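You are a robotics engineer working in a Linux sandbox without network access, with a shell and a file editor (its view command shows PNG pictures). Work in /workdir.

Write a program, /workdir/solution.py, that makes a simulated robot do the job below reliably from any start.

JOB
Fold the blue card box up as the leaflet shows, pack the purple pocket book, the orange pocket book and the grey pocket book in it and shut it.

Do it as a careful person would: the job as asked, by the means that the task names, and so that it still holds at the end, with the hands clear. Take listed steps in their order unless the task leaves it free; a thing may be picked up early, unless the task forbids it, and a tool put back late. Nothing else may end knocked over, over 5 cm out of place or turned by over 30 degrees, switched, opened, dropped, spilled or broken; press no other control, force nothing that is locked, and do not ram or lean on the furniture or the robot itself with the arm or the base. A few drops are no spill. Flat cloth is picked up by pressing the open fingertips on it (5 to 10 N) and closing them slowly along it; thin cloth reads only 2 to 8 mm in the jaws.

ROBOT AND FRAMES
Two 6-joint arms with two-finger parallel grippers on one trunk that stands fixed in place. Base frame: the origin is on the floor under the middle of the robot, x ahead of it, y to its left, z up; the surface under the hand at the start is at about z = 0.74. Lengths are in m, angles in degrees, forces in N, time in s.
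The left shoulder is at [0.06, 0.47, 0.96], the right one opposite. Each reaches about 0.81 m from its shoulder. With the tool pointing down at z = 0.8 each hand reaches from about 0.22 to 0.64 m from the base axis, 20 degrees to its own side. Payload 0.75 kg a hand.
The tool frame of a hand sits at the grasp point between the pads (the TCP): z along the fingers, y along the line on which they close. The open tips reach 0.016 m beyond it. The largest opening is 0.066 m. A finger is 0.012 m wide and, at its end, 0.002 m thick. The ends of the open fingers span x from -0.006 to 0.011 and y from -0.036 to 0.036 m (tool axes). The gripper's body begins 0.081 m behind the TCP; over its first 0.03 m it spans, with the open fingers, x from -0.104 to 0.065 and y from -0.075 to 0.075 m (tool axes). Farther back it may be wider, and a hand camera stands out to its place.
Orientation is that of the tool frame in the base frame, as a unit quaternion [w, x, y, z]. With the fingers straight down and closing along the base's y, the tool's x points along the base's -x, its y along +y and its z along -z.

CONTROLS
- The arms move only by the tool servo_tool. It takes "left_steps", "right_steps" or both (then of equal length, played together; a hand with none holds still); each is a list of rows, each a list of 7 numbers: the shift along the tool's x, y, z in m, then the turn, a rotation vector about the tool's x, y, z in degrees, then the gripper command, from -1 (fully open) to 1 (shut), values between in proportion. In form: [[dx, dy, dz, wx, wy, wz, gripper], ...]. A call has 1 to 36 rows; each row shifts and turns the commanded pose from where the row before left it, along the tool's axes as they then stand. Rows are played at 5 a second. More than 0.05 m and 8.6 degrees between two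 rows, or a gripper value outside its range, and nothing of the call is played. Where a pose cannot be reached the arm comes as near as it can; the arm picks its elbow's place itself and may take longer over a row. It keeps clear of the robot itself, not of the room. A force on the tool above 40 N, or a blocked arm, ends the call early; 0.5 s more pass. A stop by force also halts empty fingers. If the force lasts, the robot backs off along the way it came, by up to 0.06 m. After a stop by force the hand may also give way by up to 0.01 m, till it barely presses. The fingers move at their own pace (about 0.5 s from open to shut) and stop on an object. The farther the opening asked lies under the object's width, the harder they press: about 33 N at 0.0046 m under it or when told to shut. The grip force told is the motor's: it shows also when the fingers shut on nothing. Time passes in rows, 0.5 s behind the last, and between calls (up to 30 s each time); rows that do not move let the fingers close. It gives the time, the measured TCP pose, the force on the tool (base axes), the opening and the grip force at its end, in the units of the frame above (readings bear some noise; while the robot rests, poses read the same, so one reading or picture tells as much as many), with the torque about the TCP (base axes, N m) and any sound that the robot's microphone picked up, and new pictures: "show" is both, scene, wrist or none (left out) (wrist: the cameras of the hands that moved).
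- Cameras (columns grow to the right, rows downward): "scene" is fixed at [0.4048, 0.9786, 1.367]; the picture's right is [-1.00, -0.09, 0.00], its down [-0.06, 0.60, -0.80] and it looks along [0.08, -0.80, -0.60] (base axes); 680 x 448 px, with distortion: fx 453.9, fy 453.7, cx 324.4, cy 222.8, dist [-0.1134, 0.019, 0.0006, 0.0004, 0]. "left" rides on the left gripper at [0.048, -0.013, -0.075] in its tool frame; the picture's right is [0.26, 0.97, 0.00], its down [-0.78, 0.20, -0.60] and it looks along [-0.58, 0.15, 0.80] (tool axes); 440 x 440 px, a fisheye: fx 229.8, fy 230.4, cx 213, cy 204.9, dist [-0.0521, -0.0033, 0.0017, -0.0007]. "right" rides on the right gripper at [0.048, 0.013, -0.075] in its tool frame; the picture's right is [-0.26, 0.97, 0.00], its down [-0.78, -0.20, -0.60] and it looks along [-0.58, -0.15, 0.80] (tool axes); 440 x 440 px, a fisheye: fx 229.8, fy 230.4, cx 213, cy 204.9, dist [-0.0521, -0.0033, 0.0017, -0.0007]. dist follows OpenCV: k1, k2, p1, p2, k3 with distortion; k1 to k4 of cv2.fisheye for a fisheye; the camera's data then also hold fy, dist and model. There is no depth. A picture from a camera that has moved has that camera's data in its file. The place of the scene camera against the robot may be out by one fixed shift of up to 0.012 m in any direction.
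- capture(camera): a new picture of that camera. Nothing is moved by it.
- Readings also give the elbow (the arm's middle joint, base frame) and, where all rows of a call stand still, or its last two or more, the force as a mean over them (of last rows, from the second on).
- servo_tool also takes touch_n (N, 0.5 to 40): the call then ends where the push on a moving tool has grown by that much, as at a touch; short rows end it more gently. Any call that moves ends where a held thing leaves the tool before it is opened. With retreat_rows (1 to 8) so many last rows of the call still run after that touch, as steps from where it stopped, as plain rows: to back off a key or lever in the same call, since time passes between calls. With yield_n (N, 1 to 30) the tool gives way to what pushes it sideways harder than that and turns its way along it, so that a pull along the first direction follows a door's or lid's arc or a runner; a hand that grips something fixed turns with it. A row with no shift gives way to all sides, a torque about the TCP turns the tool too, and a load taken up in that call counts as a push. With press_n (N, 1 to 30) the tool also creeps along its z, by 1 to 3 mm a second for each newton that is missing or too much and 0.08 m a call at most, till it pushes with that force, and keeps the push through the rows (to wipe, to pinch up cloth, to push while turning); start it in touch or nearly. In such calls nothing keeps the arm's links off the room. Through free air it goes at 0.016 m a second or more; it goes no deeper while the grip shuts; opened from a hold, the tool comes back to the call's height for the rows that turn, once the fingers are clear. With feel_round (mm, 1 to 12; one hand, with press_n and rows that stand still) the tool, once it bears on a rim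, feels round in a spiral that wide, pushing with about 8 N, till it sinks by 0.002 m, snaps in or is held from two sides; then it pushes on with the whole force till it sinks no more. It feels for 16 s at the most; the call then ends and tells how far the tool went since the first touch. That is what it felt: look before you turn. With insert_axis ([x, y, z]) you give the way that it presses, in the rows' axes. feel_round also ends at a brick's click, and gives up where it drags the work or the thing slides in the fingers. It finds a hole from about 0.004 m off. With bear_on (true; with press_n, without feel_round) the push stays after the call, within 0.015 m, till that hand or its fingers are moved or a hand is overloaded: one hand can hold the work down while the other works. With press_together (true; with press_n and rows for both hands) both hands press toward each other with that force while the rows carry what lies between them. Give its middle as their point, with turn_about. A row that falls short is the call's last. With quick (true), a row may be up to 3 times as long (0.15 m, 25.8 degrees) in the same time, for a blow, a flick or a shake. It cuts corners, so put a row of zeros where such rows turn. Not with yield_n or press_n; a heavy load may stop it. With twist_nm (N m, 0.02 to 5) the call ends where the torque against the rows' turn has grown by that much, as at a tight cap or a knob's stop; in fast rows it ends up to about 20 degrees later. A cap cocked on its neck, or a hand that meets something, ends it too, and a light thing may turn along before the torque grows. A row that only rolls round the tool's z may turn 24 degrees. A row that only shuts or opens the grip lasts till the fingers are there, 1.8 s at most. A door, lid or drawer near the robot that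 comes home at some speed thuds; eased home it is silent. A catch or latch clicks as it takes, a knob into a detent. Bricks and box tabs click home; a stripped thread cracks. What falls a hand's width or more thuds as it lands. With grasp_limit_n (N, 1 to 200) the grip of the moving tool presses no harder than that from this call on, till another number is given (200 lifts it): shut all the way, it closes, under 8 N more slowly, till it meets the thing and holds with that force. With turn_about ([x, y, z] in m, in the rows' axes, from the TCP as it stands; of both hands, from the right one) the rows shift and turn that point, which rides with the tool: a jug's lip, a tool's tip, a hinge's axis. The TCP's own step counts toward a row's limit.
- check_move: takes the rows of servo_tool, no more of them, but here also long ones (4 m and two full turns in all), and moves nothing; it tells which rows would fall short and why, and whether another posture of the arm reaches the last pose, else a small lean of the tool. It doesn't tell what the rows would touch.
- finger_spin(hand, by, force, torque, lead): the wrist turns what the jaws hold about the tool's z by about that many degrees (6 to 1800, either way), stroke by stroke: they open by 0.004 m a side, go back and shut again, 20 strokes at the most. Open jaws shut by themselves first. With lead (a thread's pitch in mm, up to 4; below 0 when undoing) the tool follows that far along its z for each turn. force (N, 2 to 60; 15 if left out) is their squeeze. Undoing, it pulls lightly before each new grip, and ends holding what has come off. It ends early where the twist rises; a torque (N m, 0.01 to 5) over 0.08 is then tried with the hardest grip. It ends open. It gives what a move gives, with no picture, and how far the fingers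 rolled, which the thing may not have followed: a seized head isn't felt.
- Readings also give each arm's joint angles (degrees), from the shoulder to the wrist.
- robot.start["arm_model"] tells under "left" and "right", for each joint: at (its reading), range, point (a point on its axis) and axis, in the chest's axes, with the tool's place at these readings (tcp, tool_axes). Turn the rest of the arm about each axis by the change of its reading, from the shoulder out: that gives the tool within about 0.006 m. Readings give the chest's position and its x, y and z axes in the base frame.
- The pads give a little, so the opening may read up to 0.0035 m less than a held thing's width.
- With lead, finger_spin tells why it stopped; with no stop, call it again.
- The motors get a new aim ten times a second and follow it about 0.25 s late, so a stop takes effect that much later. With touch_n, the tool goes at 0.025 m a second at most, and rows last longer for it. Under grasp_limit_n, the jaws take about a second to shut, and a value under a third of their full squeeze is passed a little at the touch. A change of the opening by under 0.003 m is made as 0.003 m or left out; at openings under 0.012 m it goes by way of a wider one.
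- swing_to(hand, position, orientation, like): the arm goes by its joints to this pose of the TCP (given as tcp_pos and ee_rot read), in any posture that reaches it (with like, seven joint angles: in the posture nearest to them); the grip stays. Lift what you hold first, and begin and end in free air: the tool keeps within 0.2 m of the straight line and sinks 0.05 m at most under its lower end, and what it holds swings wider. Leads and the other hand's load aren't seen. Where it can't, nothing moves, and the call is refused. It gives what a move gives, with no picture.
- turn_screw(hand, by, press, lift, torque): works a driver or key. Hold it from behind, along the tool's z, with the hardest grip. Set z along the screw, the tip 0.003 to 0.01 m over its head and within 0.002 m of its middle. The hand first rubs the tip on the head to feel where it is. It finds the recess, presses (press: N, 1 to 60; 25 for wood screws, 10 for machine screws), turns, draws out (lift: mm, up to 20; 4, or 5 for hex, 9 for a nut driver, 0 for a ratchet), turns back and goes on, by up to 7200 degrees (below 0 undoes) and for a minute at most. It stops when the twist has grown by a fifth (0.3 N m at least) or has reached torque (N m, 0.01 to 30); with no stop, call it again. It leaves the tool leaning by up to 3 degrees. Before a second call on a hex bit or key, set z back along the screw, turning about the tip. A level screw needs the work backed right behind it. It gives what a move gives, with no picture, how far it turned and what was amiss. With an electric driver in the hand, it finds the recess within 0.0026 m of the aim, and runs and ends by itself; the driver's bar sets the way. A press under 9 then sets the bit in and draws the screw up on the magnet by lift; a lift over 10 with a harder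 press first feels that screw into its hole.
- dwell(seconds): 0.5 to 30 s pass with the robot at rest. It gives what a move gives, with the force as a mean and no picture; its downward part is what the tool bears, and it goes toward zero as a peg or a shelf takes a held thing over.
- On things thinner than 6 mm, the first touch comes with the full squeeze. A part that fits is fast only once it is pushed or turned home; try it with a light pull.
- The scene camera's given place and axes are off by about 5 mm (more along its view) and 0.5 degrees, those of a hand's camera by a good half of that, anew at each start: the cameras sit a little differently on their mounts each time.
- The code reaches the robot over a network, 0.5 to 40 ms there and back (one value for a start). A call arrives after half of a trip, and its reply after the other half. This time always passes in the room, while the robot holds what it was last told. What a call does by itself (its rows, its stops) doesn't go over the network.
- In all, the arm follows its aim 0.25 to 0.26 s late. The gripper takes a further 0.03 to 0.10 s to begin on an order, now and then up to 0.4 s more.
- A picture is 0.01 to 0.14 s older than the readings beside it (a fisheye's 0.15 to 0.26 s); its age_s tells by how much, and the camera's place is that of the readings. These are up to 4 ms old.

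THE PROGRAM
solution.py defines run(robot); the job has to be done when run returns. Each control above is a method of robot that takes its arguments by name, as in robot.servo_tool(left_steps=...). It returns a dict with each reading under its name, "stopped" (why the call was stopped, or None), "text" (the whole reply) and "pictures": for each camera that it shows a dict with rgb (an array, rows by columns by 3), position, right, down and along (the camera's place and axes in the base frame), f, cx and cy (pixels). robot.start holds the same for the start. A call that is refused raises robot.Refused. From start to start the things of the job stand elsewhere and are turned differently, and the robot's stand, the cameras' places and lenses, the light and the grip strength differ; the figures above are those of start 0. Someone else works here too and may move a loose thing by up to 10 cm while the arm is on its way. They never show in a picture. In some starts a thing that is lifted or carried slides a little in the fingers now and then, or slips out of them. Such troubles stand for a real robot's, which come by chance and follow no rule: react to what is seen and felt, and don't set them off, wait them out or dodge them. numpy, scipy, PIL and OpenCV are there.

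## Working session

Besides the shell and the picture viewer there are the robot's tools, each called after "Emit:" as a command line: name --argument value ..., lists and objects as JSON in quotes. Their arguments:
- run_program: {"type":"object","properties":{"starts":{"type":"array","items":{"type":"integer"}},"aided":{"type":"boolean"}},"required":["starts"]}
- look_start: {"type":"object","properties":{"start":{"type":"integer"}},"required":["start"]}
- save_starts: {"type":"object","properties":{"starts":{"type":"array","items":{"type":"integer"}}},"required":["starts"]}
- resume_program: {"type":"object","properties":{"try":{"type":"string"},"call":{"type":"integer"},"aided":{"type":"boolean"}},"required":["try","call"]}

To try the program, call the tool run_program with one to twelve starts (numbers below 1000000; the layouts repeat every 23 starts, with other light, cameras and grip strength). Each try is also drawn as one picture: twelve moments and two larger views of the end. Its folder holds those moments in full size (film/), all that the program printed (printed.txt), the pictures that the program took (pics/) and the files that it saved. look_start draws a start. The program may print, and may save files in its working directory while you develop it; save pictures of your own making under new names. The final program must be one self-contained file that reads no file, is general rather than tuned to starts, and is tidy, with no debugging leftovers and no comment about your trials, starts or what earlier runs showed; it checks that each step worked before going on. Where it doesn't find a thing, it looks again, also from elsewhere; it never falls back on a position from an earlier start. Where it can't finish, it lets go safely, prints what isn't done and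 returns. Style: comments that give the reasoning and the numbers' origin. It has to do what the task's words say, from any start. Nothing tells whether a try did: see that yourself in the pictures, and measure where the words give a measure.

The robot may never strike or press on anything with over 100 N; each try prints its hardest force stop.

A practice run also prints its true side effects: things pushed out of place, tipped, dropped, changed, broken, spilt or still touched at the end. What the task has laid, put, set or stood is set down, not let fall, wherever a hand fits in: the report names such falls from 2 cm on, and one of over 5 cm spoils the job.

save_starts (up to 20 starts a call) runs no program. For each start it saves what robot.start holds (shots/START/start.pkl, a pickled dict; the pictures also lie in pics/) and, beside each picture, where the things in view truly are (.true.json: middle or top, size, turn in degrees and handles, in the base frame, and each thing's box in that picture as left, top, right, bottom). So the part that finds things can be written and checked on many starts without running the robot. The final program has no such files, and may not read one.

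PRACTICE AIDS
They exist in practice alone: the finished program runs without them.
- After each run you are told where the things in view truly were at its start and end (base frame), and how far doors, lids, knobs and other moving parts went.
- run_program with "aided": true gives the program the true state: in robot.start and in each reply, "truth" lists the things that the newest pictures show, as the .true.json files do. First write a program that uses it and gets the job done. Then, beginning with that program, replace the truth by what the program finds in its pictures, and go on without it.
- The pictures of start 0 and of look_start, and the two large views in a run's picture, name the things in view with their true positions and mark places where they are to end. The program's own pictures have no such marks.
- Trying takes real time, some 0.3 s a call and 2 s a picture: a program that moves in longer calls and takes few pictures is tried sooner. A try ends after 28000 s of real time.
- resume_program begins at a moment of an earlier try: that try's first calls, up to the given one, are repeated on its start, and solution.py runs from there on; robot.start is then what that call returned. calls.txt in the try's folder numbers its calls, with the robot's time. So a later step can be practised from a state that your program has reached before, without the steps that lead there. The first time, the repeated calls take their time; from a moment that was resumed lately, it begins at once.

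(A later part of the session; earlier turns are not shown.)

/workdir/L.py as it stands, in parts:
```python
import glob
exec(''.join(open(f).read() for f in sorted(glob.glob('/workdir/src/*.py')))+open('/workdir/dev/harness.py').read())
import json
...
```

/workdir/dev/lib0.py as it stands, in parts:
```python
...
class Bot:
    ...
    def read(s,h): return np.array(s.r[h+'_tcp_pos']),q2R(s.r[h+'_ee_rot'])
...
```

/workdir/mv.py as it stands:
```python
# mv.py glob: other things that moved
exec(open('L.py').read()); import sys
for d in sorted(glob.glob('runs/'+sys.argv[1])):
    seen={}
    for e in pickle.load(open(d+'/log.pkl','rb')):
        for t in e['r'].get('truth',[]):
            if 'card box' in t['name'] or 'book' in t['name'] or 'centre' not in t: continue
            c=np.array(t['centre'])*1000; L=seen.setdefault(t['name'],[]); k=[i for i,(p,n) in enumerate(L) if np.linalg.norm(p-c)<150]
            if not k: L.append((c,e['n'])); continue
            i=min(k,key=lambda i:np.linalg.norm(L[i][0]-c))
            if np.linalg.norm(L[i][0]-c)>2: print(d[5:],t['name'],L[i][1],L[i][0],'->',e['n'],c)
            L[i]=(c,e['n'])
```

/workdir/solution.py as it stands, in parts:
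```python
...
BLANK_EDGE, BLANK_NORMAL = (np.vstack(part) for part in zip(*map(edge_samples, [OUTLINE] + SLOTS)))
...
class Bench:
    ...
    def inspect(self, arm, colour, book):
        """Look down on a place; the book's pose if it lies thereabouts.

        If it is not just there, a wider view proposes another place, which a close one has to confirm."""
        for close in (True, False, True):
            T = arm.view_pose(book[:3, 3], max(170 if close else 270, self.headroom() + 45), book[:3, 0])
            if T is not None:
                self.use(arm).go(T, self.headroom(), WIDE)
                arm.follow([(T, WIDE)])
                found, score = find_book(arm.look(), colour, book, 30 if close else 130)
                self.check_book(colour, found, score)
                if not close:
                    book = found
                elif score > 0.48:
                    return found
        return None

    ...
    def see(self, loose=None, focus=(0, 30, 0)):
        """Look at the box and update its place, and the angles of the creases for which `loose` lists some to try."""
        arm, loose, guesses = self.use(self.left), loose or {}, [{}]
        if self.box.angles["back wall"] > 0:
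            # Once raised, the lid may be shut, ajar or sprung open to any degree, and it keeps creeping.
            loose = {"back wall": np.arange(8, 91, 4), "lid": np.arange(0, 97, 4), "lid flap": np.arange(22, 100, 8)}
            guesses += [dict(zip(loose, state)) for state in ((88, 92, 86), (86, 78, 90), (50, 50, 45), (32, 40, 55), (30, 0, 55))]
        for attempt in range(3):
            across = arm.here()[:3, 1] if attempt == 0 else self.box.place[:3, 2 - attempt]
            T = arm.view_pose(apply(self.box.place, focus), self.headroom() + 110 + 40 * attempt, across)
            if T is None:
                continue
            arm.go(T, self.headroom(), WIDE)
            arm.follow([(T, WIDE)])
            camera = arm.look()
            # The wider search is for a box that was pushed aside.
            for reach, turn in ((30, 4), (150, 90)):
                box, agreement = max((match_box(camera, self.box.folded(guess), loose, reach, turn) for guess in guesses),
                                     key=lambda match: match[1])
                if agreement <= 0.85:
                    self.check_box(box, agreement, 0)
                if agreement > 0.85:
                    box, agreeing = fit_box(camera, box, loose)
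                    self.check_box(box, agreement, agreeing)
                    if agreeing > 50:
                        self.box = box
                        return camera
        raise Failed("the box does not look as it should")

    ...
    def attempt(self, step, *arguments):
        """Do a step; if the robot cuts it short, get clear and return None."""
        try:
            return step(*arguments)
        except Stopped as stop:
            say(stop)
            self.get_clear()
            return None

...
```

```bash
cd /workdir && cat src/35_box.py src/70_fold.py
```

```text
# ------------------------------------------------------------------------------- the box's model

def mirrored(half):
    return half + [(-x, y) for x, y in half[::-1]]


# Each panel of the flat blank: the panel it hangs on, the way out from its crease, the crease's
# distance from the box's middle, and its outline. All were measured in hand camera pictures.
PANELS = {
    "base": (None, None, 0, mirrored([(106.5, -64), (106.5, 64)])),
    "front wall": ("base", -Y, 64, mirrored([(106.2, -112.1), (106.2, -64)])),
    "wall top": ("front wall", -Y, 112.1, mirrored([(104.2, -118.9), (106.2, -112.1)])),
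    "inner wall": ("wall top", -Y, 118.9, mirrored([(101, -165.3), (104.2, -118.9)])),
    "back wall": ("base", Y, 64, mirrored([(106.2, 64), (106.2, 112.1)])),
    "lid": ("back wall", Y, 112.1, mirrored([(102.2, 112.1), (102.2, 230)])),
    "lid flap": ("lid", Y, 230, mirrored([(96.3, 230), (86.3, 269.1)])),
}
for hand, sign in (("left", -1), ("right", 1)):
    for part, parent, outward, crease, outline in (
            ("side", "base", sign * X, 106.5, [(106.5, -60.8), (154.8, -60.8), (154.8, 60.8), (106.5, 60.8)]),
            ("front ear", hand + " side", -Y, 60.8,
             [(109.8, -120.7), (143.5, -120.7), (153, -100), (153, -60.8), (109.8, -60.8)]),
            ("back ear", hand + " side", Y, 60.8, [(110, 60.8), (152.8, 60.8), (152.8, 95.3), (143.2, 116), (110, 116)]),
            ("lid wing", "lid", sign * X, 102, [(102, 117.5), (115, 122.4), (126.7, 134.7), (137.2, 151.8),
                                                (142, 164.5), (142, 207.8), (102, 222.8)])):
        PANELS[hand + " " + part] = (parent, outward, crease, [(sign * x, y) for x, y in outline[::sign]])
SIDES = ("left side", "right side")
WALL_MIDDLE = -60.7    # y of the middle of the double front wall, once it is rolled


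def depth(name):
    """From a panel's crease to its far edge."""
    _, outward, crease, outline = PANELS[name]
    return (np.array(outline) @ outward[:2]).max() - crease


class Box:
    """Where the box lies and how far each crease is folded. All methods work in the box frame."""

    def __init__(self, place, angles=None):
        self.place = place
        self.angles = {**dict.fromkeys(PANELS, 0.0), **(angles or {})}

    def folded(self, angles):
        """A copy with some creases at other angles."""
        return Box(self.place, {**self.angles, **angles})

    def frame(self, name):
        """Takes a panel's points from the flat blank to where they now are."""
        parent, outward, crease, _ = PANELS[name]
        if parent is None:
            return np.eye(4)
        fold = rot(vec(outward[1], -outward[0], 0) * self.angles[name])
        return self.frame(parent) @ about(outward * crease + Z * CARD / 2, fold)

    def crease(self, name):
        """A frame on a crease: x out along the unfolded panel, z out of the card's inner face.

        On a wing it lies opposite the straight part of the wing's edge."""
        parent, outward, crease, _ = PANELS[name]
        R = np.column_stack([outward, np.cross(Z, outward), Z])
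        return self.frame(parent) @ pose(R, outward * crease + Z * CARD / 2 + Y * 186 * name.endswith("wing"))

    def edge(self, name):
        """A point on a panel's far edge."""
        _, outward, crease, _ = PANELS[name]
        return apply(self.frame(name), outward * (crease + depth(name)) + Z * CARD / 2)

    def lid_angle(self):
        """0 with the lid flat on the table, 180 with the box shut."""
        return self.angles["back wall"] + self.angles["lid"]

    def corners(self):
        """For each panel, the corners of both its faces."""
        return [apply(self.frame(name), [(x, y, z) for z in (0, CARD) for x, y in panel[3]])
                for name, panel in PANELS.items()]

    def rim(self):
        """Points along all the panels' edges."""
        return np.vstack([apply(self.frame(name), RIMS[name][0, ::4]) for name in PANELS] + self.corners())


# --------------------------------------------------------------------------------------- folding

LIFTED = 21    # once the hand has rocked this far, a flat panel's edge no longer slips off the finger


def rest_angle(held):
    """Where a crease springs back to from the angle at which it was held for some seconds."""
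    return 0.664 * (held - 14)


def leaning_in(point, lean, back, headings):
    """Poses of the right hand, leaning in low over the box's right side, its jaws one above the other.

    The back of the lower finger lies on the point, `back` from its tip. With a heading over 0 the hand
    comes more from behind."""
    return [tool_at(point, rot_z(heading) @ rot_y(lean) @ axes(-Z, -X), TIP - (0, 2 + 0.42 * back, back)) for heading in headings]


class Stroke:
    """The geometry of one bend of a crease. One finger holds the card down before the crease;
    the other takes the panel's far edge and is rocked up over the first."""

    def __init__(self, crease, edge, goal, farthest):
        out, _, height = apply(inverse(crease), edge)
        self.crease, self.out, self.height, self.flat = crease, out, max(height, 0), height < 6
        self.length, self.angle = np.hypot(out, self.height), atan2(self.height, out)
        # The holding finger stands as far from the crease as the jaws allow, which gives the most bend.
        self.stand = stand = WIDE - out if self.flat else np.clip(WIDE - 5 - max(0, out) - 1.5 * sin(self.angle), 5, farthest)
        # The hand is rocked to this tilt.
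        top = 45 if self.angle < 42 else 35
        while self.bend(top) > goal and top > 10:
            top -= 1
        # There the jaws close further, until the edge would meet the holding finger.
        goal = min(goal, top + 88 + asin((stand * cos(top) - 2.5 * sin(top) - 1.3) / self.length))
        closed = (stand * sin(goal) + 1.5 + 2.3 * cos(goal)) / sin(goal - top) if goal > top + 90 else self.span(top, goal)
        self.top, self.goal, self.closed = top, goal, max(closed, NARROW)
        # On the way up the jaws are told to close to this, so that they keep squeezing.
        self.pinch = max(self.span(top) - 12, self.closed, 30, stand * cos(top) + 12)

    def bend(self, tilt):
        """The crease's angle with the hand rocked to a tilt."""
        return tilt + asin((self.height + self.stand * sin(tilt)) / self.length)

    def span(self, tilt, bent=None):
        """The opening at which the jaws then touch the edge."""
        return self.stand * cos(tilt) + self.length * cos((bent or self.bend(tilt)) - tilt) - 2.5 * sin(tilt)

    def tool(self, way, tilt, opening, lift=0):
        """The hand's pose. The holding fingertip rolls back a little as the hand rocks."""
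        return self.crease @ tool_at((-self.stand - 1.8 - 0.07 * max(tilt, 0), 0, 1.3 + lift), rot_y(-tilt) @ axes(-Z, way * X),
                                     TIP - Y * way * (opening / 2 + 1.8))

    def pinching(self, way, tilt):
        return self.tool(way, tilt, max(self.span(tilt), self.pinch)), self.pinch

    def beyond_edge(self, way, distance, lift=0):
        """The pose with the outer fingertip on the table beyond a flat panel's edge, and the other clear of the card."""
        return self.crease @ tool_at((self.out + distance, 0, lift - CARD / 2), rot_y(5) @ axes(-Z, way * X), TIP + Y * way * WIDE / 2)


class Folder(Mover):
    """The folds, all made with the left hand."""

    def meet_edge(self, stroke, way):
        """Feel for the table well beyond a flat panel's edge, then draw the fingertip in until it nudges the blank.

        Moves the stroke to where the edge then lies, and returns the height at which the table was felt."""
        # The finger comes down wide, since a folded panel may stand on that edge.
        self.approach(stroke.beyond_edge(way, 18, 6), WIDE)
        self.play([(stroke.beyond_edge(way, 7, 4), None)], speed=4)
        self.play([(stroke.beyond_edge(way, 7), None)], speed=1.5)
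        self.play([(stroke.beyond_edge(way, 7), None)], -4 * Z)
        floor = self.fingertips(way)[2]
        # A fingertip that bears on the table sticks to it, and one that rises too far passes over the card.
        lift = floor + 0.6
        for _ in range(3):
            self.play([(stroke.beyond_edge(way, 5, lift + 0.4), None)], speed=1)
            self.play([(stroke.beyond_edge(way, -5, lift), None)], -3 * stroke.crease[:3, 0], speed=2)
            over = self.fingertips(way)[2] - floor
            say("over %.1f" % over)
            if over < CARD:
                break
            lift -= over - 0.6
        stroke.crease = stroke.crease @ pose(p=(apply(inverse(stroke.crease), self.fingertips(way))[0] - stroke.out) * X)
        self.rep("met %.1f" % floor, stroke.crease)
        return floor

    def lift_edge(self, stroke, way, count):
        """Pinch a flat panel's edge and lift it off the table. Returns whether it is still held."""
        arm, outward, floor = self.left, stroke.crease[:3, 0], self.meet_edge(stroke, way)
        # The hand rocks until the outer fingertip just leaves the table; then the other bears all the load.
        # That is a matter of tenths of a millimetre, so each new try takes it a little differently.
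        for low in np.arange(-2.9, 0, 0.3):
            self.play([(stroke.tool(way, low, WIDE), None)], -15 * Z, turn_speed=1.2)
            if self.fingertips(way)[2] > floor + (-0.1, -0.3, 0.1, -0.5)[count % 4]:
                break
        # The jaws are told to close by so little that a holding finger which slips does not get to the crease.
        self.play([(stroke.tool(way, low, WIDE), 56)], -15 * Z - 2 * outward, rest=5, grasp_limit_n=5)
        stroke.stand, stroke.crease = arm.gap() - stroke.out, stroke.crease @ pose(p=(arm.gap() - WIDE) * X)
        # Only friction lifts the edge. Rather than squeeze harder, the hand drags at the blank as
        # hard as the table lets it; and it goes slowly, so that the crease has time to give.
        self.play([(stroke.tool(way, 0, stroke.span(0)), None)], -25 * Z - 3 * outward, turn_speed=1.2)
        self.play([(pose(p=-0.2 * min(tilt, 14) * outward) @ stroke.tool(way, tilt, stroke.span(tilt)), None)
                   for tilt in (0, 0, 2, 4, 6, *np.linspace(8, LIFTED, 27))], -25 * Z - 6.5 * outward, grasp_limit_n=9)
        self.rep("%s %.1f o=%.1f O=%.1f" % (stroke.name, low, stroke.stand + stroke.out, stroke.span(LIFTED)), stroke.crease)
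        return arm.gap() >= 57.5

    def take_edge(self, stroke, way):
        """Stand the holding finger on the card, and gently pinch the edge of a panel that is already raised."""
        self.approach(stroke.tool(way, 0, WIDE, 4), WIDE)
        self.play([(stroke.tool(way, 0, WIDE), None)], speed=1.5)
        self.play([(stroke.tool(way, 0, WIDE), None)], -11 * Z)
        self.play([stroke.pinching(way, 0)], -11 * Z, rest=6, grasp_limit_n=5)
        self.play([stroke.pinching(way, 0)], -21 * Z)

    def rock(self, stroke, way, squeeze):
        """Rock the pinched edge over and hold it there while the crease sets. Returns the angle reached, or 0 after a slip."""
        press, reached = -21 * Z - 3 * stroke.crease[:3, 0], stroke.bend(stroke.top)
        tilts = np.linspace(LIFTED if stroke.flat else 0, stroke.top, 16 if stroke.angle < 42 else 8)
        self.play([stroke.pinching(way, tilt) for tilt in tilts], press, grasp_limit_n=squeeze)
        self.rep("%s top %d d=%.0f O=%.1f" % (stroke.name, stroke.top, stroke.stand, stroke.span(stroke.top)), stroke.crease)
        if self.left.gap() >= stroke.pinch + 2:
            self.wait(3)
            return reached
        # Card that was low still keeps the jaws apart at the top, unless the finger has slipped off its edge.
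        if stroke.height <= 15:
            return 0
        if stroke.pinch > stroke.closed + 3:
            openings = np.arange(stroke.closed, stroke.pinch - 3, 4)[::-1]
            self.play([(stroke.tool(way, stroke.top, opening), opening) for opening in openings], press, rest=1, grasp_limit_n=15)
            self.rep("closed g=%.0f end=%.1f" % (stroke.goal, stroke.closed), stroke.crease)
        self.wait(6)
        return stroke.goal

    def release(self, stroke, way, tilt):
        """Let the panel spring back gently, with the holding finger still on the card, and rise."""
        gap = self.left.gap()
        stops = [(stroke.tool(way, tilt, min(WIDE, opening + 6)), opening) for opening in np.arange(WIDE, max(12, gap + 3), -6)[::-1]]
        self.play([(stroke.tool(way, tilt, min(WIDE, gap + 4)), None), *stops], -12 * Z)
        self.play([(stroke.tool(way, less, WIDE), WIDE) for less in np.linspace(tilt, 0, 8)], -6 * Z, turn_speed=7)
        self.play([(stroke.tool(way, 0, WIDE, lift), None) for lift in (6, 70)], speed=20)

    def bend(self, name, goal, rim, farthest, count):
        """Bend a crease towards an angle in one stroke, by the far edge of the panel `rim`.

        The holding finger stays within `farthest` of the crease. Returns the angle reached, or 0 after a slip."""
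        self.keep_off()
        arm, crease = self.use(self.left), self.box.crease(name)
        if name in SIDES:
            # A side that lies far from the shoulder is worked on near its closer end.
            away = apply(inverse(self.box.place @ crease), arm.shoulder)[1]
            crease = crease @ pose(p=np.sign(away) * np.clip(abs(away) - 430, 0, 40) * Y)
        # From above, a panel that is raised by less than 16 degrees cannot be told from a flat one.
        if self.box.angles[name] < 16:
            self.box.angles[name] = 0
        stroke = Stroke(crease, self.box.edge(rim), goal, farthest)
        stroke.name = name

        def poses(way):
            rocked = [stroke.tool(way, tilt, WIDE) for tilt in np.linspace(0, stroke.top, 4)]
            feeling = [stroke.beyond_edge(way, 18)] if stroke.flat else []
            return [stroke.tool(way, 0, WIDE, 80), *feeling, *rocked, stroke.tool(way, stroke.top, 20)]

        way = self.reach(poses, pressed=apply(crease, [(0, 0, 0), (-stroke.stand, 0, 0)]))
        if not stroke.flat:
            self.take_edge(stroke, way)
        elif not self.lift_edge(stroke, way, count):
            self.release(stroke, way, LIFTED)
            return 0
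        # Squeezed hard, a panel with a second crease in it would buckle at that one.
        reached = self.rock(stroke, way, 6 if not stroke.flat else 9 if rim == name else 7)
        self.release(stroke, way, stroke.top)
        return reached

    def fold(self, name, goal, least, rim=None, farthest=46):
        """Bend a crease stroke by stroke, over to `goal`, until it stays at `least` or beyond."""
        for count in range(24):
            if self.box.angles[name] >= least:
                return
            reached = self.attempt(self.bend, name, goal, rim or name, farthest, count)
            if reached:
                self.box.angles[name] = max(self.box.angles[name], rest_angle(reached))
            loose = {name: np.arange(0, self.box.angles[name] + 13 if reached else 121, 3)}
            if name.endswith("side") and reached and reached > 150:
                # Bent right over, a side presses its ears on the walls, which bends them back.
                self.box.angles.update({ear: -32 for ear in PANELS if PANELS[ear][0] == name})
            # A low panel's angle shows best from straight above, a steep one's from over the box's middle.
            self.see(loose, apply(self.box.crease(name), X * (20 if self.box.angles[name] < 45 else -75)))
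            if reached == goal:
                goal += np.clip(least + 2 - self.box.angles[name], 3, 8)
        if self.box.angles[name] < least - 4:
            raise Failed("the %s does not stay folded" % name)

    def fold_sides(self):
        """The nearer side comes first: once it stands, the blank can be turned by it."""
        for side in sorted(SIDES, key=lambda side: np.linalg.norm(apply(self.box.place, self.box.edge(side)) - self.left.shoulder)):
            self.fold(side, 163, 89)
            self.mark(side)

    def turn_ear(self, name, goal):
        """Take an ear by its faces and swing it in."""
        arm, (side, outward, crease, _) = self.use(self.left), PANELS[name]
        upward, start = PANELS[side][1], self.box.angles[name]

        def tool(way, angle, lift=0, ease=0, upright=90):
            # Meanwhile the side leans out, so that the ear's tip clears the card and the slots in it.
            box = self.box.folded({side: upright - 6 * ease, name: angle})
            T = box.frame(name) @ tool_at(upward * (137 + lift) + outward * (crease + depth(name) - 17) + Z * CARD / 2, axes(-upward, way * Z))
            # The hand leans so as to press the side's far end on the table, against the box's turning along.
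            pitch = np.cross(outward, Z) * (5 if "back" in name else 3) * ease
            return about(upward * 106.5 + outward * 64, rot(pitch)) @ T

        way = self.reach(lambda w: [tool(w, start, 60), *(tool(w, start + (goal - start) * u, 0, u ** 0.5) for u in np.linspace(0, 1, 7))])
        self.approach(tool(way, start, 22), 30)
        self.play([(tool(way, start), None)], speed=8)
        self.play([(tool(way, start), 0)], rest=2, grasp_limit_n=200)
        self.rep(name + " grip")
        if 1 < arm.gap() < 4:
            self.play([(tool(way, start + (goal - start) * u, 0, u ** 0.5), None) for u in np.linspace(0, 1, 26)[1:]])
            self.rep("turned")
            self.wait(5)
            self.box.angles[name] = rest_angle(goal)
            self.play([(tool(way, goal + (rest_angle(goal) - goal) * u, 0, 1 - u), None) for u in np.linspace(0, 1, 9)[1:]], turn_speed=8.4)
            self.rep("back")
            # The side stays where it is left, so it is tipped in until the ear sits on the base and slips in the jaws.
            self.play([(tool(way, rest_angle(goal), upright=97), None)], turn_speed=2, rest=5)
            self.rep("in")
        self.let_go(arm)

    def fold_ear(self, name):
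        side, outward = PANELS[name][:2]
        for _ in range(5):
            camera = self.see({side: np.arange(70, 101, 2), name: np.arange(-45, 100, 3)}, outward * 70 + PANELS[side][1] * 50)
            if self.box.angles[name] > 10:
                angle = find_cut_edge(camera, self.box, name, np.arange(10, 120))
                say(name, angle)
                self.box.angles[name] = angle or 45
                if self.box.angles[name] > 80:
                    return
            self.attempt(self.turn_ear, name, 151)
        raise Failed("the %s does not stay folded" % name)

    def fold_ears(self):
        for corner in ("right front", "right back", "left back", "left front"):
            self.fold_ear(corner + " ear")

    def raise_front(self):
        """Get the front wall to stay half up, with its top bent over."""
        for count in range(16):
            if self.box.angles["front wall"] > 44:
                return
            if self.box.angles["front wall"] < 16:
                # Only with its top out of the way do the jaws span the wall.
                self.fold("wall top", 143, 81, "inner wall", 36)
            reached = self.attempt(self.bend, "front wall", 95, "front wall", 5, count)
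            if reached:
                self.box.angles["front wall"] = rest_angle(reached)
            # A steeper wall with its top less bent has much the same outline, so only likely angles are tried.
            self.see({"front wall": np.arange(0, rest_angle(reached or 95) + 6, 3), "wall top": np.arange(0, 121, 3)}, (0, -20, 0))
        raise Failed("the front wall does not stay up")

    def hold(self, left, holds):
        """Hold the box still for a move of the left hand, and return the best way round for that.

        The right hand presses down on a wall in one of the poses `holds`."""
        options = [(way, hold) for way in (1, -1) for hold in holds if all(hands_apart(T, hold) > 18 for T in left(way))]
        way, hold = self.reach(lambda option: left(option[0]), options,
                               lambda option: [option[1], up(60) @ option[1]], [apply(holds[0], TIP) * (1, 1, 0)])
        arm = self.use(self.right)
        self.approach(up(9) @ hold, 0, arm)
        self.play([(hold, 0)], arm=arm, speed=3)
        # It also bears inwards, where the ears prop the wall.
        for share in (0.3, 0.6, 0.8, 1, 1.2):
            self.play([(pose(p=-1.5 * share * X) @ hold, 0)], -20 * share * Z, arm=arm)
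            if self.link.reply["right_contact_force"][2] > 18:
                break
        self.rep("hold", arm=arm)
        return way

    def roll(self):
        """Push the front wall upright with one finger, wrap its top over the ears with the other, and pinch it flat."""
        arm, start = self.left, self.box.angles["front wall"]
        # The wall pushes back with about 5 N, which would turn the box if it were far from the holding hand.
        x = 35

        def tool(way, outer, lean, opening):
            return tool_at((x, *outer), rot_x(lean) @ axes(-Z, way * Y), TIP - Y * way * opening / 2), opening

        def pushing(way, wall, off=0):
            return tool(way, (-65.5 - 48 * cos(wall) - off, 48 * sin(wall) - 9), 0, WIDE)

        def wrapping(way, bend):
            far = np.interp(bend, (110, 150), (39, 47))
            inner = vec(-57.2 + far * sin(bend) - 1.5 * cos(bend), 49 + far * cos(bend) + 1.5 * sin(bend))
            outer = vec(-65, min(39, inner[1]))
            return tool(way, outer, atan2(*(inner - outer)[::-1]), np.linalg.norm(inner - outer))

        way = self.hold(lambda w: [up(80) @ pushing(w, start, 7)[0], pushing(w, start, 7)[0], wrapping(w, 53)[0], wrapping(w, 170)[0]],
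                        leaning_in((106.5, 25, 49.6), 56, 14, (-25, -8, 10, 30, 50)))
        self.approach(up(55) @ pushing(way, start, 7)[0], WIDE)
        self.play([pushing(way, start, 7)], speed=10)
        for share, walls in enumerate(np.linspace(start, 90, 9).reshape(3, 3), 1):
            self.play([pushing(way, wall) for wall in walls], 1.5 * share * Y, speed=4, grasp_limit_n=200)
        self.rep("push")
        if self.fingertips()[2] > 42.5:
            raise Stopped("the finger rode up on the front wall")
        press = 4.5 * Y - 2 * Z
        self.play([tool(way, (-65.5, 39), 42, WIDE)], press, turn_speed=3)
        self.rep("lean")
        # The jaws are quicker than the arm, so they follow it a row later.
        self.play([(tool(way, (-65.5, 39), 42, opening)[0], min(WIDE, opening + 3.5)) for opening in np.linspace(WIDE, 50, 6)], press)
        self.rep("over")
        if self.link.reply["left_grasp_force"] > 8:
            raise Stopped("the finger caught on the inner wall's edge")
        for share, bends in enumerate(np.linspace(53, 152, 24).reshape(4, 6)):
            self.play([wrapping(way, bend) for bend in bends], press - 3 * share * Z, speed=5)
            self.rep("wrap")
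        for _ in range(7):
            # At this opening the inner fingertip passes the inner wall's edge and comes down on the base.
            self.play([tool(way, (-65.5, 4.5), -3, 31.5)], press - 7 * Z, rest=1)
            rolled = self.pinch(way, x)
            if rolled:
                break
        if rolled:
            self.box.angles.update({name: 90 for name in PANELS if name.endswith(("side", "front ear", "front wall"))})
            self.box.angles.update({"wall top": 72, "inner wall": 106})
        self.let_go(arm)
        return rolled

    def pinch(self, way, x):
        """Pinch the inner wall against the outer one. Returns whether they now lie together.

        The tabs scrape over the base with about all the force that the jaws have. Rocking the hand
        makes the inner finger lift them a little."""
        def tool(height, lean, opening):
            return tool_at((x, -65.5, height), rot_x(lean) @ axes(-Z, way * Y), TIP - Y * way * opening / 2)

        # The double wall reads 8.4 mm with the tabs over their slots, and 9.3 mm with them on the slots' edges.
        for n in range(6):
            gap = self.left.gap()
            T = tool(5.5, 2 * n - 3, gap - 5) if gap > 15 else tool(6 + n, 0, 9)
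            self.play([(T, 0)], rest=3, grasp_limit_n=200)
            self.rep("shut")
            if self.left.gap() < 8.7:
                break
        together = 6 < self.left.gap() < 11.5
        # Its creases drive the inner wall down into the slots, once the jaws ease enough to let it slide.
        for squeeze in (200, 20, 14, 10, 7) if together else ():
            clicks = self.link.clicks
            self.play([(tool(5, 0, 8.3), 0)], -2 * Z, rest=6, grasp_limit_n=squeeze)
            self.rep("ease")
            if self.link.clicks > clicks:
                break
        return together

    def seat_tabs(self):
        """Pinch the double wall once more, over each tab."""
        arm = self.use(self.left)

        def tool(way, x, height):
            return tool_at((x, WALL_MIDDLE, height), axes(-Z, way * Y))

        way = self.reach(lambda w: [tool(w, x, height) for x in (-40, 40) for height in (90, 5)])
        for x in (-40, 40):
            self.approach(tool(way, x, 62), 30)
            self.play([(tool(way, x, 5), None), (tool(way, x, 5), 14)], speed=8, rest=2)
            self.pinch(way, x)
            self.let_go(arm)

    def press_ridge(self):
        """Press the wall's top flat. Returns how high it then stands."""
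        arm = self.use(self.left)

        def tool(way, height):
            return tool_at((0, WALL_MIDDLE + 3, height), axes(-Z, way * X))

        way = self.reach(lambda w: [tool(w, 100), tool(w, 50)], pressed=[(0, -64, 0)])
        self.approach(tool(way, 59), WIDE)
        self.play([(tool(way, 52), None)], speed=2)
        for force in (8, 16, 23):
            self.play([(tool(way, 51), None)], -force * Z, rest=2)
        self.rep("ridge")
        self.wait(2)
        height = apply(arm.pose(), TIP)[2] - TABLE
        self.play([(tool(way, lift), None) for lift in (57, 100)])
        return height

    def lock_front(self):
        """Roll the front wall over the ears, until its two tabs have clicked into their slots."""
        for attempt in range(4):
            clicks = self.link.clicks
            if self.box.angles["front wall"] < 80:
                self.raise_front()
                self.mark("front")
                # A roll that fails leaves the sides leaning out, and then the wall would lever the ears inwards.
                for side in SIDES if attempt else ():
                    with suppress(Failed):
                        self.attempt(self.slide, [self.box.place] * 2, 0, [side])
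                self.attempt(self.roll)
                self.see({"front wall": np.arange(0, 91, 2)}, (0, 0, 0))
                self.mark("rolled")
            if self.box.angles["front wall"] > 80:
                if self.link.clicks < clicks + 2:
                    self.attempt(self.seat_tabs)
                height = self.attempt(self.press_ridge)
                self.box.angles.update({"wall top": 90, "inner wall": 90})
                self.see({"front wall": np.arange(30, 91, 2)}, (0, 0, 0))
                # With its tabs in the slots the wall is 51 mm high, and 2.5 mm more if they stand on the base.
                if self.box.angles["front wall"] > 80 and height and (height < 52 or self.link.clicks >= 2):
                    self.box.angles["front wall"], self.locked = 90, True
                    return
        raise Failed("the front wall does not lock")

    def fold_lid_edges(self):
        """The wings must stay just beyond square to pass inside the side walls; the flap is bent further as it is tucked in."""
        for wing in ("left lid wing", "right lid wing"):
            self.fold(wing, 156, 88)
        self.fold("lid flap", 100, 52)
```

```bash
cd /workdir && cat src/40_blank.py; cat bk.py; python3 mv.py '093*'; for d in runs/093*; do echo $d $(grep -c "the left arm was\|the right arm was\|not in the jaws\|stuck\|missed" $d/out.txt) $(grep -c thud $d/out.txt); done
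```

```text
# --------------------------------------------------------------------------------- the flat blank

# The box frame has its origin on the table under the middle of the base, x along the base's long
# side and y towards the lid. The outline (right half) was measured in hand camera pictures.
CARD = 3.0
HALF_OUTLINE = [(0, -165.3), (42, -165.3), (43, -168.2), (75, -168.2), (76, -165.3), (101, -165.3),
                (104.2, -119), (106.2, -112), (106.2, -64), (109.8, -64), (109.8, -120.7),
                (143.5, -120.7), (153, -100), (153, -61), (154.8, -61), (154.8, 61), (152.8, 61),
                (152.8, 95.3), (143.2, 116), (110, 116), (110, 64), (106.2, 64), (106.2, 112),
                (102.2, 112), (102.2, 117.5), (115, 122.4), (126.7, 134.7), (137.2, 151.8),
                (142, 164.5), (142, 207.8), (102.2, 222.8), (102.2, 230), (96.3, 230), (86.3, 269.1),
                (0, 269.1)]
OUTLINE = np.array(HALF_OUTLINE + [(-x, y) for x, y in HALF_OUTLINE[-2:0:-1]], float)
SLOTS = [np.array([(x, -60), (x, -55.3), (x + 36, -55.3), (x + 36, -60)]) for x in (41, -77)]


def edge_samples(polygon, spacing=3.0):
    """Points along the longer edges of an anticlockwise polygon, with their outward normals."""
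    points, normals = [], []
    for a, b in zip(polygon, np.roll(polygon, -1, 0)):
        length = np.linalg.norm(b - a)
        if length >= 12:
            t = (b - a) / length
            for s in np.arange(3, length - 2.9, spacing):
                points.append([*(a + t * s), CARD])
                normals.append([t[1], -t[0], 0])
    return np.array(points), np.array(normals)


BLANK_EDGE, BLANK_NORMAL = (np.vstack(part) for part in zip(*map(edge_samples, [OUTLINE] + SLOTS)))


def match_blank(camera, centre, reach, yaws):
    """The place of the flat blank that best explains a picture's blue and wood, and its score."""
    step, half = 5.0, 300.0
    low, high = centre - reach - half, centre + reach + half
    blue = blueness(camera.plan_view(on_table(0, 0, 0), low, high + 1, step))
    evidence = (blue > 0.12).astype(np.float32) - (blue < -0.15)
    size = int(2 * half / step) + 1
    best = (-np.inf, None)
    for yaw in yaws:
        mask = np.zeros((size, size), np.uint8)
        corners = (OUTLINE @ rot_z(yaw)[:2, :2].T + half) / step
        cv2.fillPoly(mask, [np.round(corners * 16).astype(np.int32)], 1, shift=4)
        template = 2.0 * mask - cv2.dilate(mask, np.ones((9, 9)))
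        score = cv2.matchTemplate(evidence, template.astype(np.float32), cv2.TM_CCORR)
        row, column = np.unravel_index(np.argmax(score), score.shape)
        if score[row, column] / mask.sum() > best[0]:
            best = (score[row, column] / mask.sum(), on_table(*(low + half + step * vec(column, row)), yaw))
    return best


def nudged(T, x):
    """A pose shifted by x[:3] and turned about its own origin by x[3:], both in outer axes."""
    return pose(rot(x[3:6]) @ T[:3, :3], T[:3, 3] + x[:3])


def card_edge(camera, points, normals, radius):
    """Search the picture across some edge points for the steepest step from blue card to wood.

    Returns their pixels, their normals in the picture, the step's offset and whether one is there."""
    pixels = camera.project(points)
    tangent = camera.project(points + np.cross(Z, normals)) - pixels
    normal = tangent[:, ::-1] * [1, -1] / (np.linalg.norm(tangent, axis=1)[:, None] + 1e-9)
    normal *= np.sign(((camera.project(points + normals) - pixels) * normal).sum(1))[:, None]
    s, index = np.arange(-radius - 2, radius + 2.01, 0.5), np.arange(len(points))
    line = pixels[:, None] + normal[:, None] * s[None, :, None]
    c = camera.sample(camera.rgb[..., 2] - camera.rgb[..., 0], line)
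    b = camera.sample(camera.rgb.sum(-1) + 20, line) + 1e-3
    fall = c[:, 2:-6] - c[:, 6:-2]
    fits = (c[:, :-8] > 0.1 * b[:, :-8]) & (c[:, 8:] < -0.12 * b[:, 8:]) & (b[:, 8:] > 100)
    k = np.argmax(fall * fits * (1 - 0.3 * np.abs(s[4:-4]) / radius), 1)
    found = fits[index, k] & (k > 0) & (k < fall.shape[1] - 1) & (fall[index, k] > 20)
    k = np.clip(k, 1, fall.shape[1] - 2)
    before, peak, after = fall[index, k - 1], fall[index, k], fall[index, k + 1]
    between = np.clip(0.5 * (before - after) / np.minimum(before - 2 * peak + after, -1e-6), -1, 1)
    return pixels, normal, s[4:-4][k] + 0.5 * between, found


def fit_blank(camera, place):
    """Fit the camera's pose in the box frame to the flat blank's outline.

    Returns the pose, its information matrix and the number of edge points that agree with it."""
    T = inverse(place) @ camera.pose
    for radius in (20, 12, 6, 4, 3, 3):
        pixels, normal, offset, found = card_edge(camera.placed(T), BLANK_EDGE, BLANK_NORMAL, radius)
        J = np.column_stack([((camera.project(BLANK_EDGE, nudged(T, d)) - pixels) * normal).sum(1) / 0.01
                             for d in 0.01 * np.eye(6)])
        damping = np.diag([0.003] * 3 + [0.02] * 3) * radius
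        x = np.zeros(6)
        for n in range(8):
            weight = found / (1 + ((offset - J @ x) / max(0.4, 0.6 * radius / (2 + n))) ** 2)
            x = np.linalg.solve(J.T @ (J * weight[:, None]) + damping, J.T @ (weight * offset))
        T = nudged(T, x)
    return T, J.T @ (J * weight[:, None]), int((found & (np.abs(offset - J @ x) < 0.7)).sum())


def tip_corners(opening):
    return np.array([TIP_CORNER * (1, side, 1) + (0, side * opening / 2, 0) for side in (-1, 1)])


def find_tips(camera, mount):
    """The topmost pixels of the two fingertips, where they stand against the blue card."""
    blurred = cv2.GaussianBlur(camera.raw, (0, 0), 0.8)
    found = []
    for corner in tip_corners(camera.opening):
        x0, y0 = (camera.project(corner, mount) - (25, 35)).astype(int)
        patch = cv2.resize(blurred[y0:y0 + 70, x0:x0 + 50], None, fx=4, fy=4, interpolation=cv2.INTER_CUBIC)
        if blueness(patch[:20]).min() < 0.05:
            continue
        contrast = patch[..., 2] - patch[..., 0]
        finger = contrast < (np.percentile(contrast[:40], 50) + np.percentile(contrast, 2)) / 2
        count, labels = cv2.connectedComponents(finger.astype(np.uint8))
        touching = labels[-1][labels[-1] > 0]
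        if len(touching):
            rows, columns = np.nonzero(labels == np.bincount(touching).argmax())
            top = vec(columns[rows <= rows.min() + 1].mean(), rows.min())
            if 8 < top[0] < 192 and top[1] > 20:
                found.append((corner, (top + 0.5) / 4 - 0.5 + (x0, y0)))
    return found


def calibrate(arm, views, tips, box):
    """Find the joint offsets, camera mount and blank's place that best explain all views of it.

    Returns that place, and how far the worst of the views puts the blank from it."""
    whiten = [np.linalg.cholesky(np.linalg.inv(np.linalg.inv(info) + np.diag([0.04] * 3 + [0.0025] * 3))).T
              for _, _, info in views]

    def unpack(x):
        mount = pose(arm.given_mount[:3, :3] @ rot(x[9:12]), arm.given_mount[:3, 3] + x[6:9])
        return x[:6], mount, on_table(*(box[:2, 3] + x[12:14]), yaw_of(box) + x[14])

    def residuals(x):
        offsets, mount, place = unpack(x)
        # The errors to be expected, from the robot's description.
        out = [x / vec(1, 1, 1, 4, 4, 4, 4, 4, 4, 0.4, 0.4, 0.4, 100, 100, 20)]
        for (camera, seen, _), W in zip(views, whiten):
            T = inverse(place) @ arm.forward(camera.joints + offsets) @ mount
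            out.append(W @ np.r_[T[:3, 3] - seen[:3, 3], turn_of(T[:3, :3] @ seen[:3, :3].T)])
        out += [(views[0][0].project(corner, mount) - pixel) / 0.6 for corner, pixel in tips]
        return np.concatenate(out)

    x = gauss_newton(residuals, np.zeros(15))
    arm.offsets, arm.mount, place = unpack(x)
    return place, max(apart(place, arm.forward(camera.joints + arm.offsets) @ arm.mount @ inverse(seen))[0]
                      for camera, seen, _ in views)


exec(open('L.py').read()); import sys
d=glob.glob('runs/'+sys.argv[1])[0]; LOG=pickle.load(open(d+'/log.pkl','rb')); last={}; 
for e in LOG:
    link=R(); link.reply=e['r']; t=tru(link)
    if e['n']<int(sys.argv[2]) or 'box' not in t: continue
    B=on_table(*np.array(t['box']['centre'][:2])*1000,t['box']['yaw'])
    for c in PACKING_ORDER:
        b=t.get(c+' pocket book')
        if b:
            p=apply(inverse(B),np.array(b['centre'])*1000)
            if abs(p[0])<110 and abs(p[1])<70 and p[2]<40 and np.abs(p-last.get(c,99)).max()>2.5: last[c]=p; print(e['n'],c[0],p.round(),(b['yaw']-t['box']['yaw']+90)%180-90,end='; ')
print()
runs/093_start49 1 0
runs/093_start57 0 0
runs/093_start61 0 0
runs/093_start67 2 0
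runs/093_start68 0 0
runs/093_start69 1 0
```

```bash
cd /workdir && cat > fin.py <<'E'
"""Build the final solution.py from src/, without the dev statements."""
import ast,glob,sys,re
s=''.join(open(f).read() for f in sorted(glob.glob('/workdir/src/*.py')))
def dev(n):
    if isinstance(n,ast.Expr) and isinstance(n.value,ast.Call):
        return ast.unparse(n.value.func) in ('say','self.rep','self.mark','self.check_box','self.check_book')
    if isinstance(n,ast.Assign): return ast.unparse(n.targets[0])=='stroke.name'
    if isinstance(n,ast.If): return all(dev(b) for b in n.body) and not n.orelse
    return False
drop=set()
for n in ast.walk(ast.parse(s)):
    if dev(n): drop|=set(range(n.lineno-1,n.end_lineno))
s='\n'.join(l for i,l in enumerate(s.split('\n')) if i not in drop).replace('except Stopped as stop:','except Stopped:')
s=re.sub(r'\n{4,}','\n\n\n',s).rstrip()+'\n'
tree=ast.parse(s)
assert not re.search(r'\bsay\b|\.rep\(|\.mark\(|check_bo|truth',s)
# unused names
used={n.id for n in ast.walk(tree) if isinstance(n,ast.Name) and isinstance(n.ctx,ast.Load)}|{n.attr for n in ast.walk(tree) if isinstance(n,ast.Attribute) and isinstance(n.ctx,ast.Load)}
for n in ast.walk(tree):
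    if isinstance(n,(ast.FunctionDef,ast.ClassDef)) and n.name not in used and n.name not in('run','__init__'): print('unused def',n.name)
    if isinstance(n,ast.Attribute) and isinstance(n.ctx,ast.Store) and n.attr not in used: print('unused attr',n.attr)
    if isinstance(n,ast.alias) and (n.asname or n.name) not in used: print('unused import',n.name)
    if isinstance(n,ast.FunctionDef):
        L={m.id for m in ast.walk(n) if isinstance(m,ast.Name) and isinstance(m.ctx,ast.Load)}
        S={m.id for m in ast.walk(n) if isinstance(m,ast.Name) and isinstance(m.ctx,ast.Store)}|{a.arg for a in n.args.args}
        if S-L-{'_'}: print('unused in',n.name,S-L-{'_'})
for n in tree.body:
    if isinstance(n,ast.Assign):
        for m in ast.walk(n.targets[0]):
            if isinstance(m,ast.Name) and m.id not in used: print('unused const',m.id)
out=sys.argv[1] if len(sys.argv)>1 else '/workdir/solution.py'
open(out,'w').write(s); L=s.split('\n')
print(len(L),'lines;',*[(w,sum(len(l)>w for l in L)) for w in (120,130,140,150)])
E
python3 fin.py v/final.py; python3 -c "
exec(open('v/final.py').read()); print(len(BLANK_EDGE))"
```

```text
unused in find_tips {'count'}
unused in sample {'self'}
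unused in survey {'self'}
unused in put_down {'self'}
2098 lines; (120, 67) (130, 28) (140, 7) (150, 0)
602
```

```bash
cd /workdir && awk 'length>120 && !/say\(|self\.rep\(/ {print substr(FILENAME,5,2) ":" FNR ":" substr($0,1,70)}' src/*.py | sed -E 's/: +/: /'
```

```text
20:36: + [(x, y, -95) for x in (-12, 12) for y in (-77, 77)] 
20:39: np.mgrid[-12:13:12, -77:78:11, -111:-94:16].re
20:153: return SAG_PER_LOAD * load + GIVE * contact - self.heading * (
30:50: return np.stack([redness, 2 * (blueness(rgb) - blueness(self.w
35:23: ("back ear", hand + " side", Y, 60.8, [(110, 60.8), (152.8
45:70: redder = warm * np.clip(1.5 * np.log((view[..., 0] + 5) / (vie
50:55: (blue * silhouette(other, eye, low, size, step)).sum()
50:84: pixels, normal, offset, found = card_edge(camera, points[outer
50:102: lines = cv2.morphologyEx(cv2.GaussianBlur(camera.rgb[..., 0] / cam
50:154: self.paint(self.air, np.vstack([np.vstack(lying) + (x, y, 0) f
50:158: self.air[cv2.morphologyEx(np.pad(top, 50).astype(np.uint8), cv
50:159: # A wooden floor can pass for the table, so that is trusted to
50:161: self.firm = hull(np.vstack([corners, cells[((cells > corners.m
50:173: distance = np.clip(cv2.distanceTransform(free, cv2.DIST_L2, 5)
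50:174: return lambda points: map_coordinates(distance, ((points[:, :2
60:85: for x, y in np.array([(350, -130), (580, -130), (580, -380), (
60:100: guesses = sorted((find_book(camera, colour, place, (17
60:101: sightings = (self.inspect(self.right if book[1, 3] < 0
60:151: guesses += [dict(zip(loose, state)) for state in ((88, 92,
60:162: box, agreement = max((match_box(camera, self.box.folde
65:35: for tilt, side in sorted(((t, s) for t in tilts for s in sides
65:36: holds = [tool_at((0, 0, max(6, 1.5 + 33 * sin(abs(side))))
65:37: plans = [(hold, way) for hold in holds for way in ways if 
65:46: room = self.table.room(self.table.free, things + [apply(place,
65:47: spots = [on_table(x, y, yaw) for x in range(260, 540, 20) for 
65:50: return (spot for spot in sorted(spots, key=lambda T: np.linalg
65:54: things = [apply(book, BOOK_CORNERS) for book in self.books.val
65:58: if np.hypot(*spot - self.left.shoulder[:2]) < 600 a
65:67: first, second = ([arm for arm in arms if self.plan_carry(arm, 
65:89: for move in (lambda: arm.follow([(start, None)], speed=10), la
65:90: lambda: arm.follow([(arm.raised(T @ hold, CARRY_H
65:91: lambda: arm.move(up(8) @ goal @ hold, speed=10, w
65:122: self.note(colour, on_table(*apply(arm.here(), TIP)[:2], ya
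65:166: if all((np.abs(apply(inverse(book), hand)) > BOOK / 2 
65:211: rooms = table.room(table.free | table.air), table.room(np.ones
65:215: return vec(*(room(points) - 12 + slack for room in rooms),
65:237: """Slide the box as far along a route as one sweep takes it: b
65:243: self.box.crease(side) @ pose(rot_y(0 if self.locked else -
65:244: holds = [wall @ tool_at(22 * Z, rot_x(tilt) @ axes(-Z, way * X
65:247: sweeps = [[blend(start @ pose(p=PIVOT), goal @ pose(p=PIVOT), 
65:251: plans = ((sweep, hold) for sweep in sweeps if sweep is sweeps[
65:252: for hold in holds if arm.ease(place @ hold for place 
70:16: return [tool_at(point, rot_z(heading) @ rot_y(lean) @ axes(-Z, -X)
70:28: self.stand = stand = WIDE - out if self.flat else np.clip(WIDE
70:35: closed = (stand * sin(goal) + 1.5 + 2.3 * cos(goal)) / sin(goa
70:50: return self.crease @ tool_at((-self.stand - 1.8 - 0.07 * max(t
70:57: """The pose with the outer fingertip on the table beyond a fla
70:58: return self.crease @ tool_at((self.out + distance, 0, lift - C
70:84: stroke.crease = stroke.crease @ pose(p=(apply(inverse(stroke.c
70:117: """Rock the pinched edge over and hold it there while the crea
70:130: self.play([(stroke.tool(way, stroke.top, opening), opening
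70:138: stops = [(stroke.tool(way, tilt, min(WIDE, opening + 6)), open
70:196: for side in sorted(SIDES, key=lambda side: np.linalg.norm(appl
70:208: T = box.frame(name) @ tool_at(upward * (137 + lift) + outw
70:213: way = self.reach(lambda w: [tool(w, start, 60), *(tool(w, star
70:223: self.play([(tool(way, goal + (rest_angle(goal) - goal) * u
70:233: camera = self.see({side: np.arange(70, 101, 2), name: np.a
70:259: self.see({"front wall": np.arange(0, rest_angle(reached or
70:266: options = [(way, hold) for way in (1, -1) for hold in holds if
70:298: way = self.hold(lambda w: [up(80) @ pushing(w, start, 7)[0], p
70:311: self.play([(tool(way, (-65.5, 39), 42, opening)[0], min(WIDE, 
70:415: """The wings must stay just beyond square to pass inside the s
75:28: return [self.across(way, (side * x, 8, z), -23 * side) for
75:37: self.reach(lambda w: [self.across(w, point + 45 * Z) for point
75:52: return tool_at(rear + 68 * X, rot_x(lean) @ rot_y(-15) @ axes(
75:98: self.play([self.pushing(way, angle) for angle in np.linspace(s
75:102: self.play([(T, opening + 3) for T, opening in (self.tucking(wa
```

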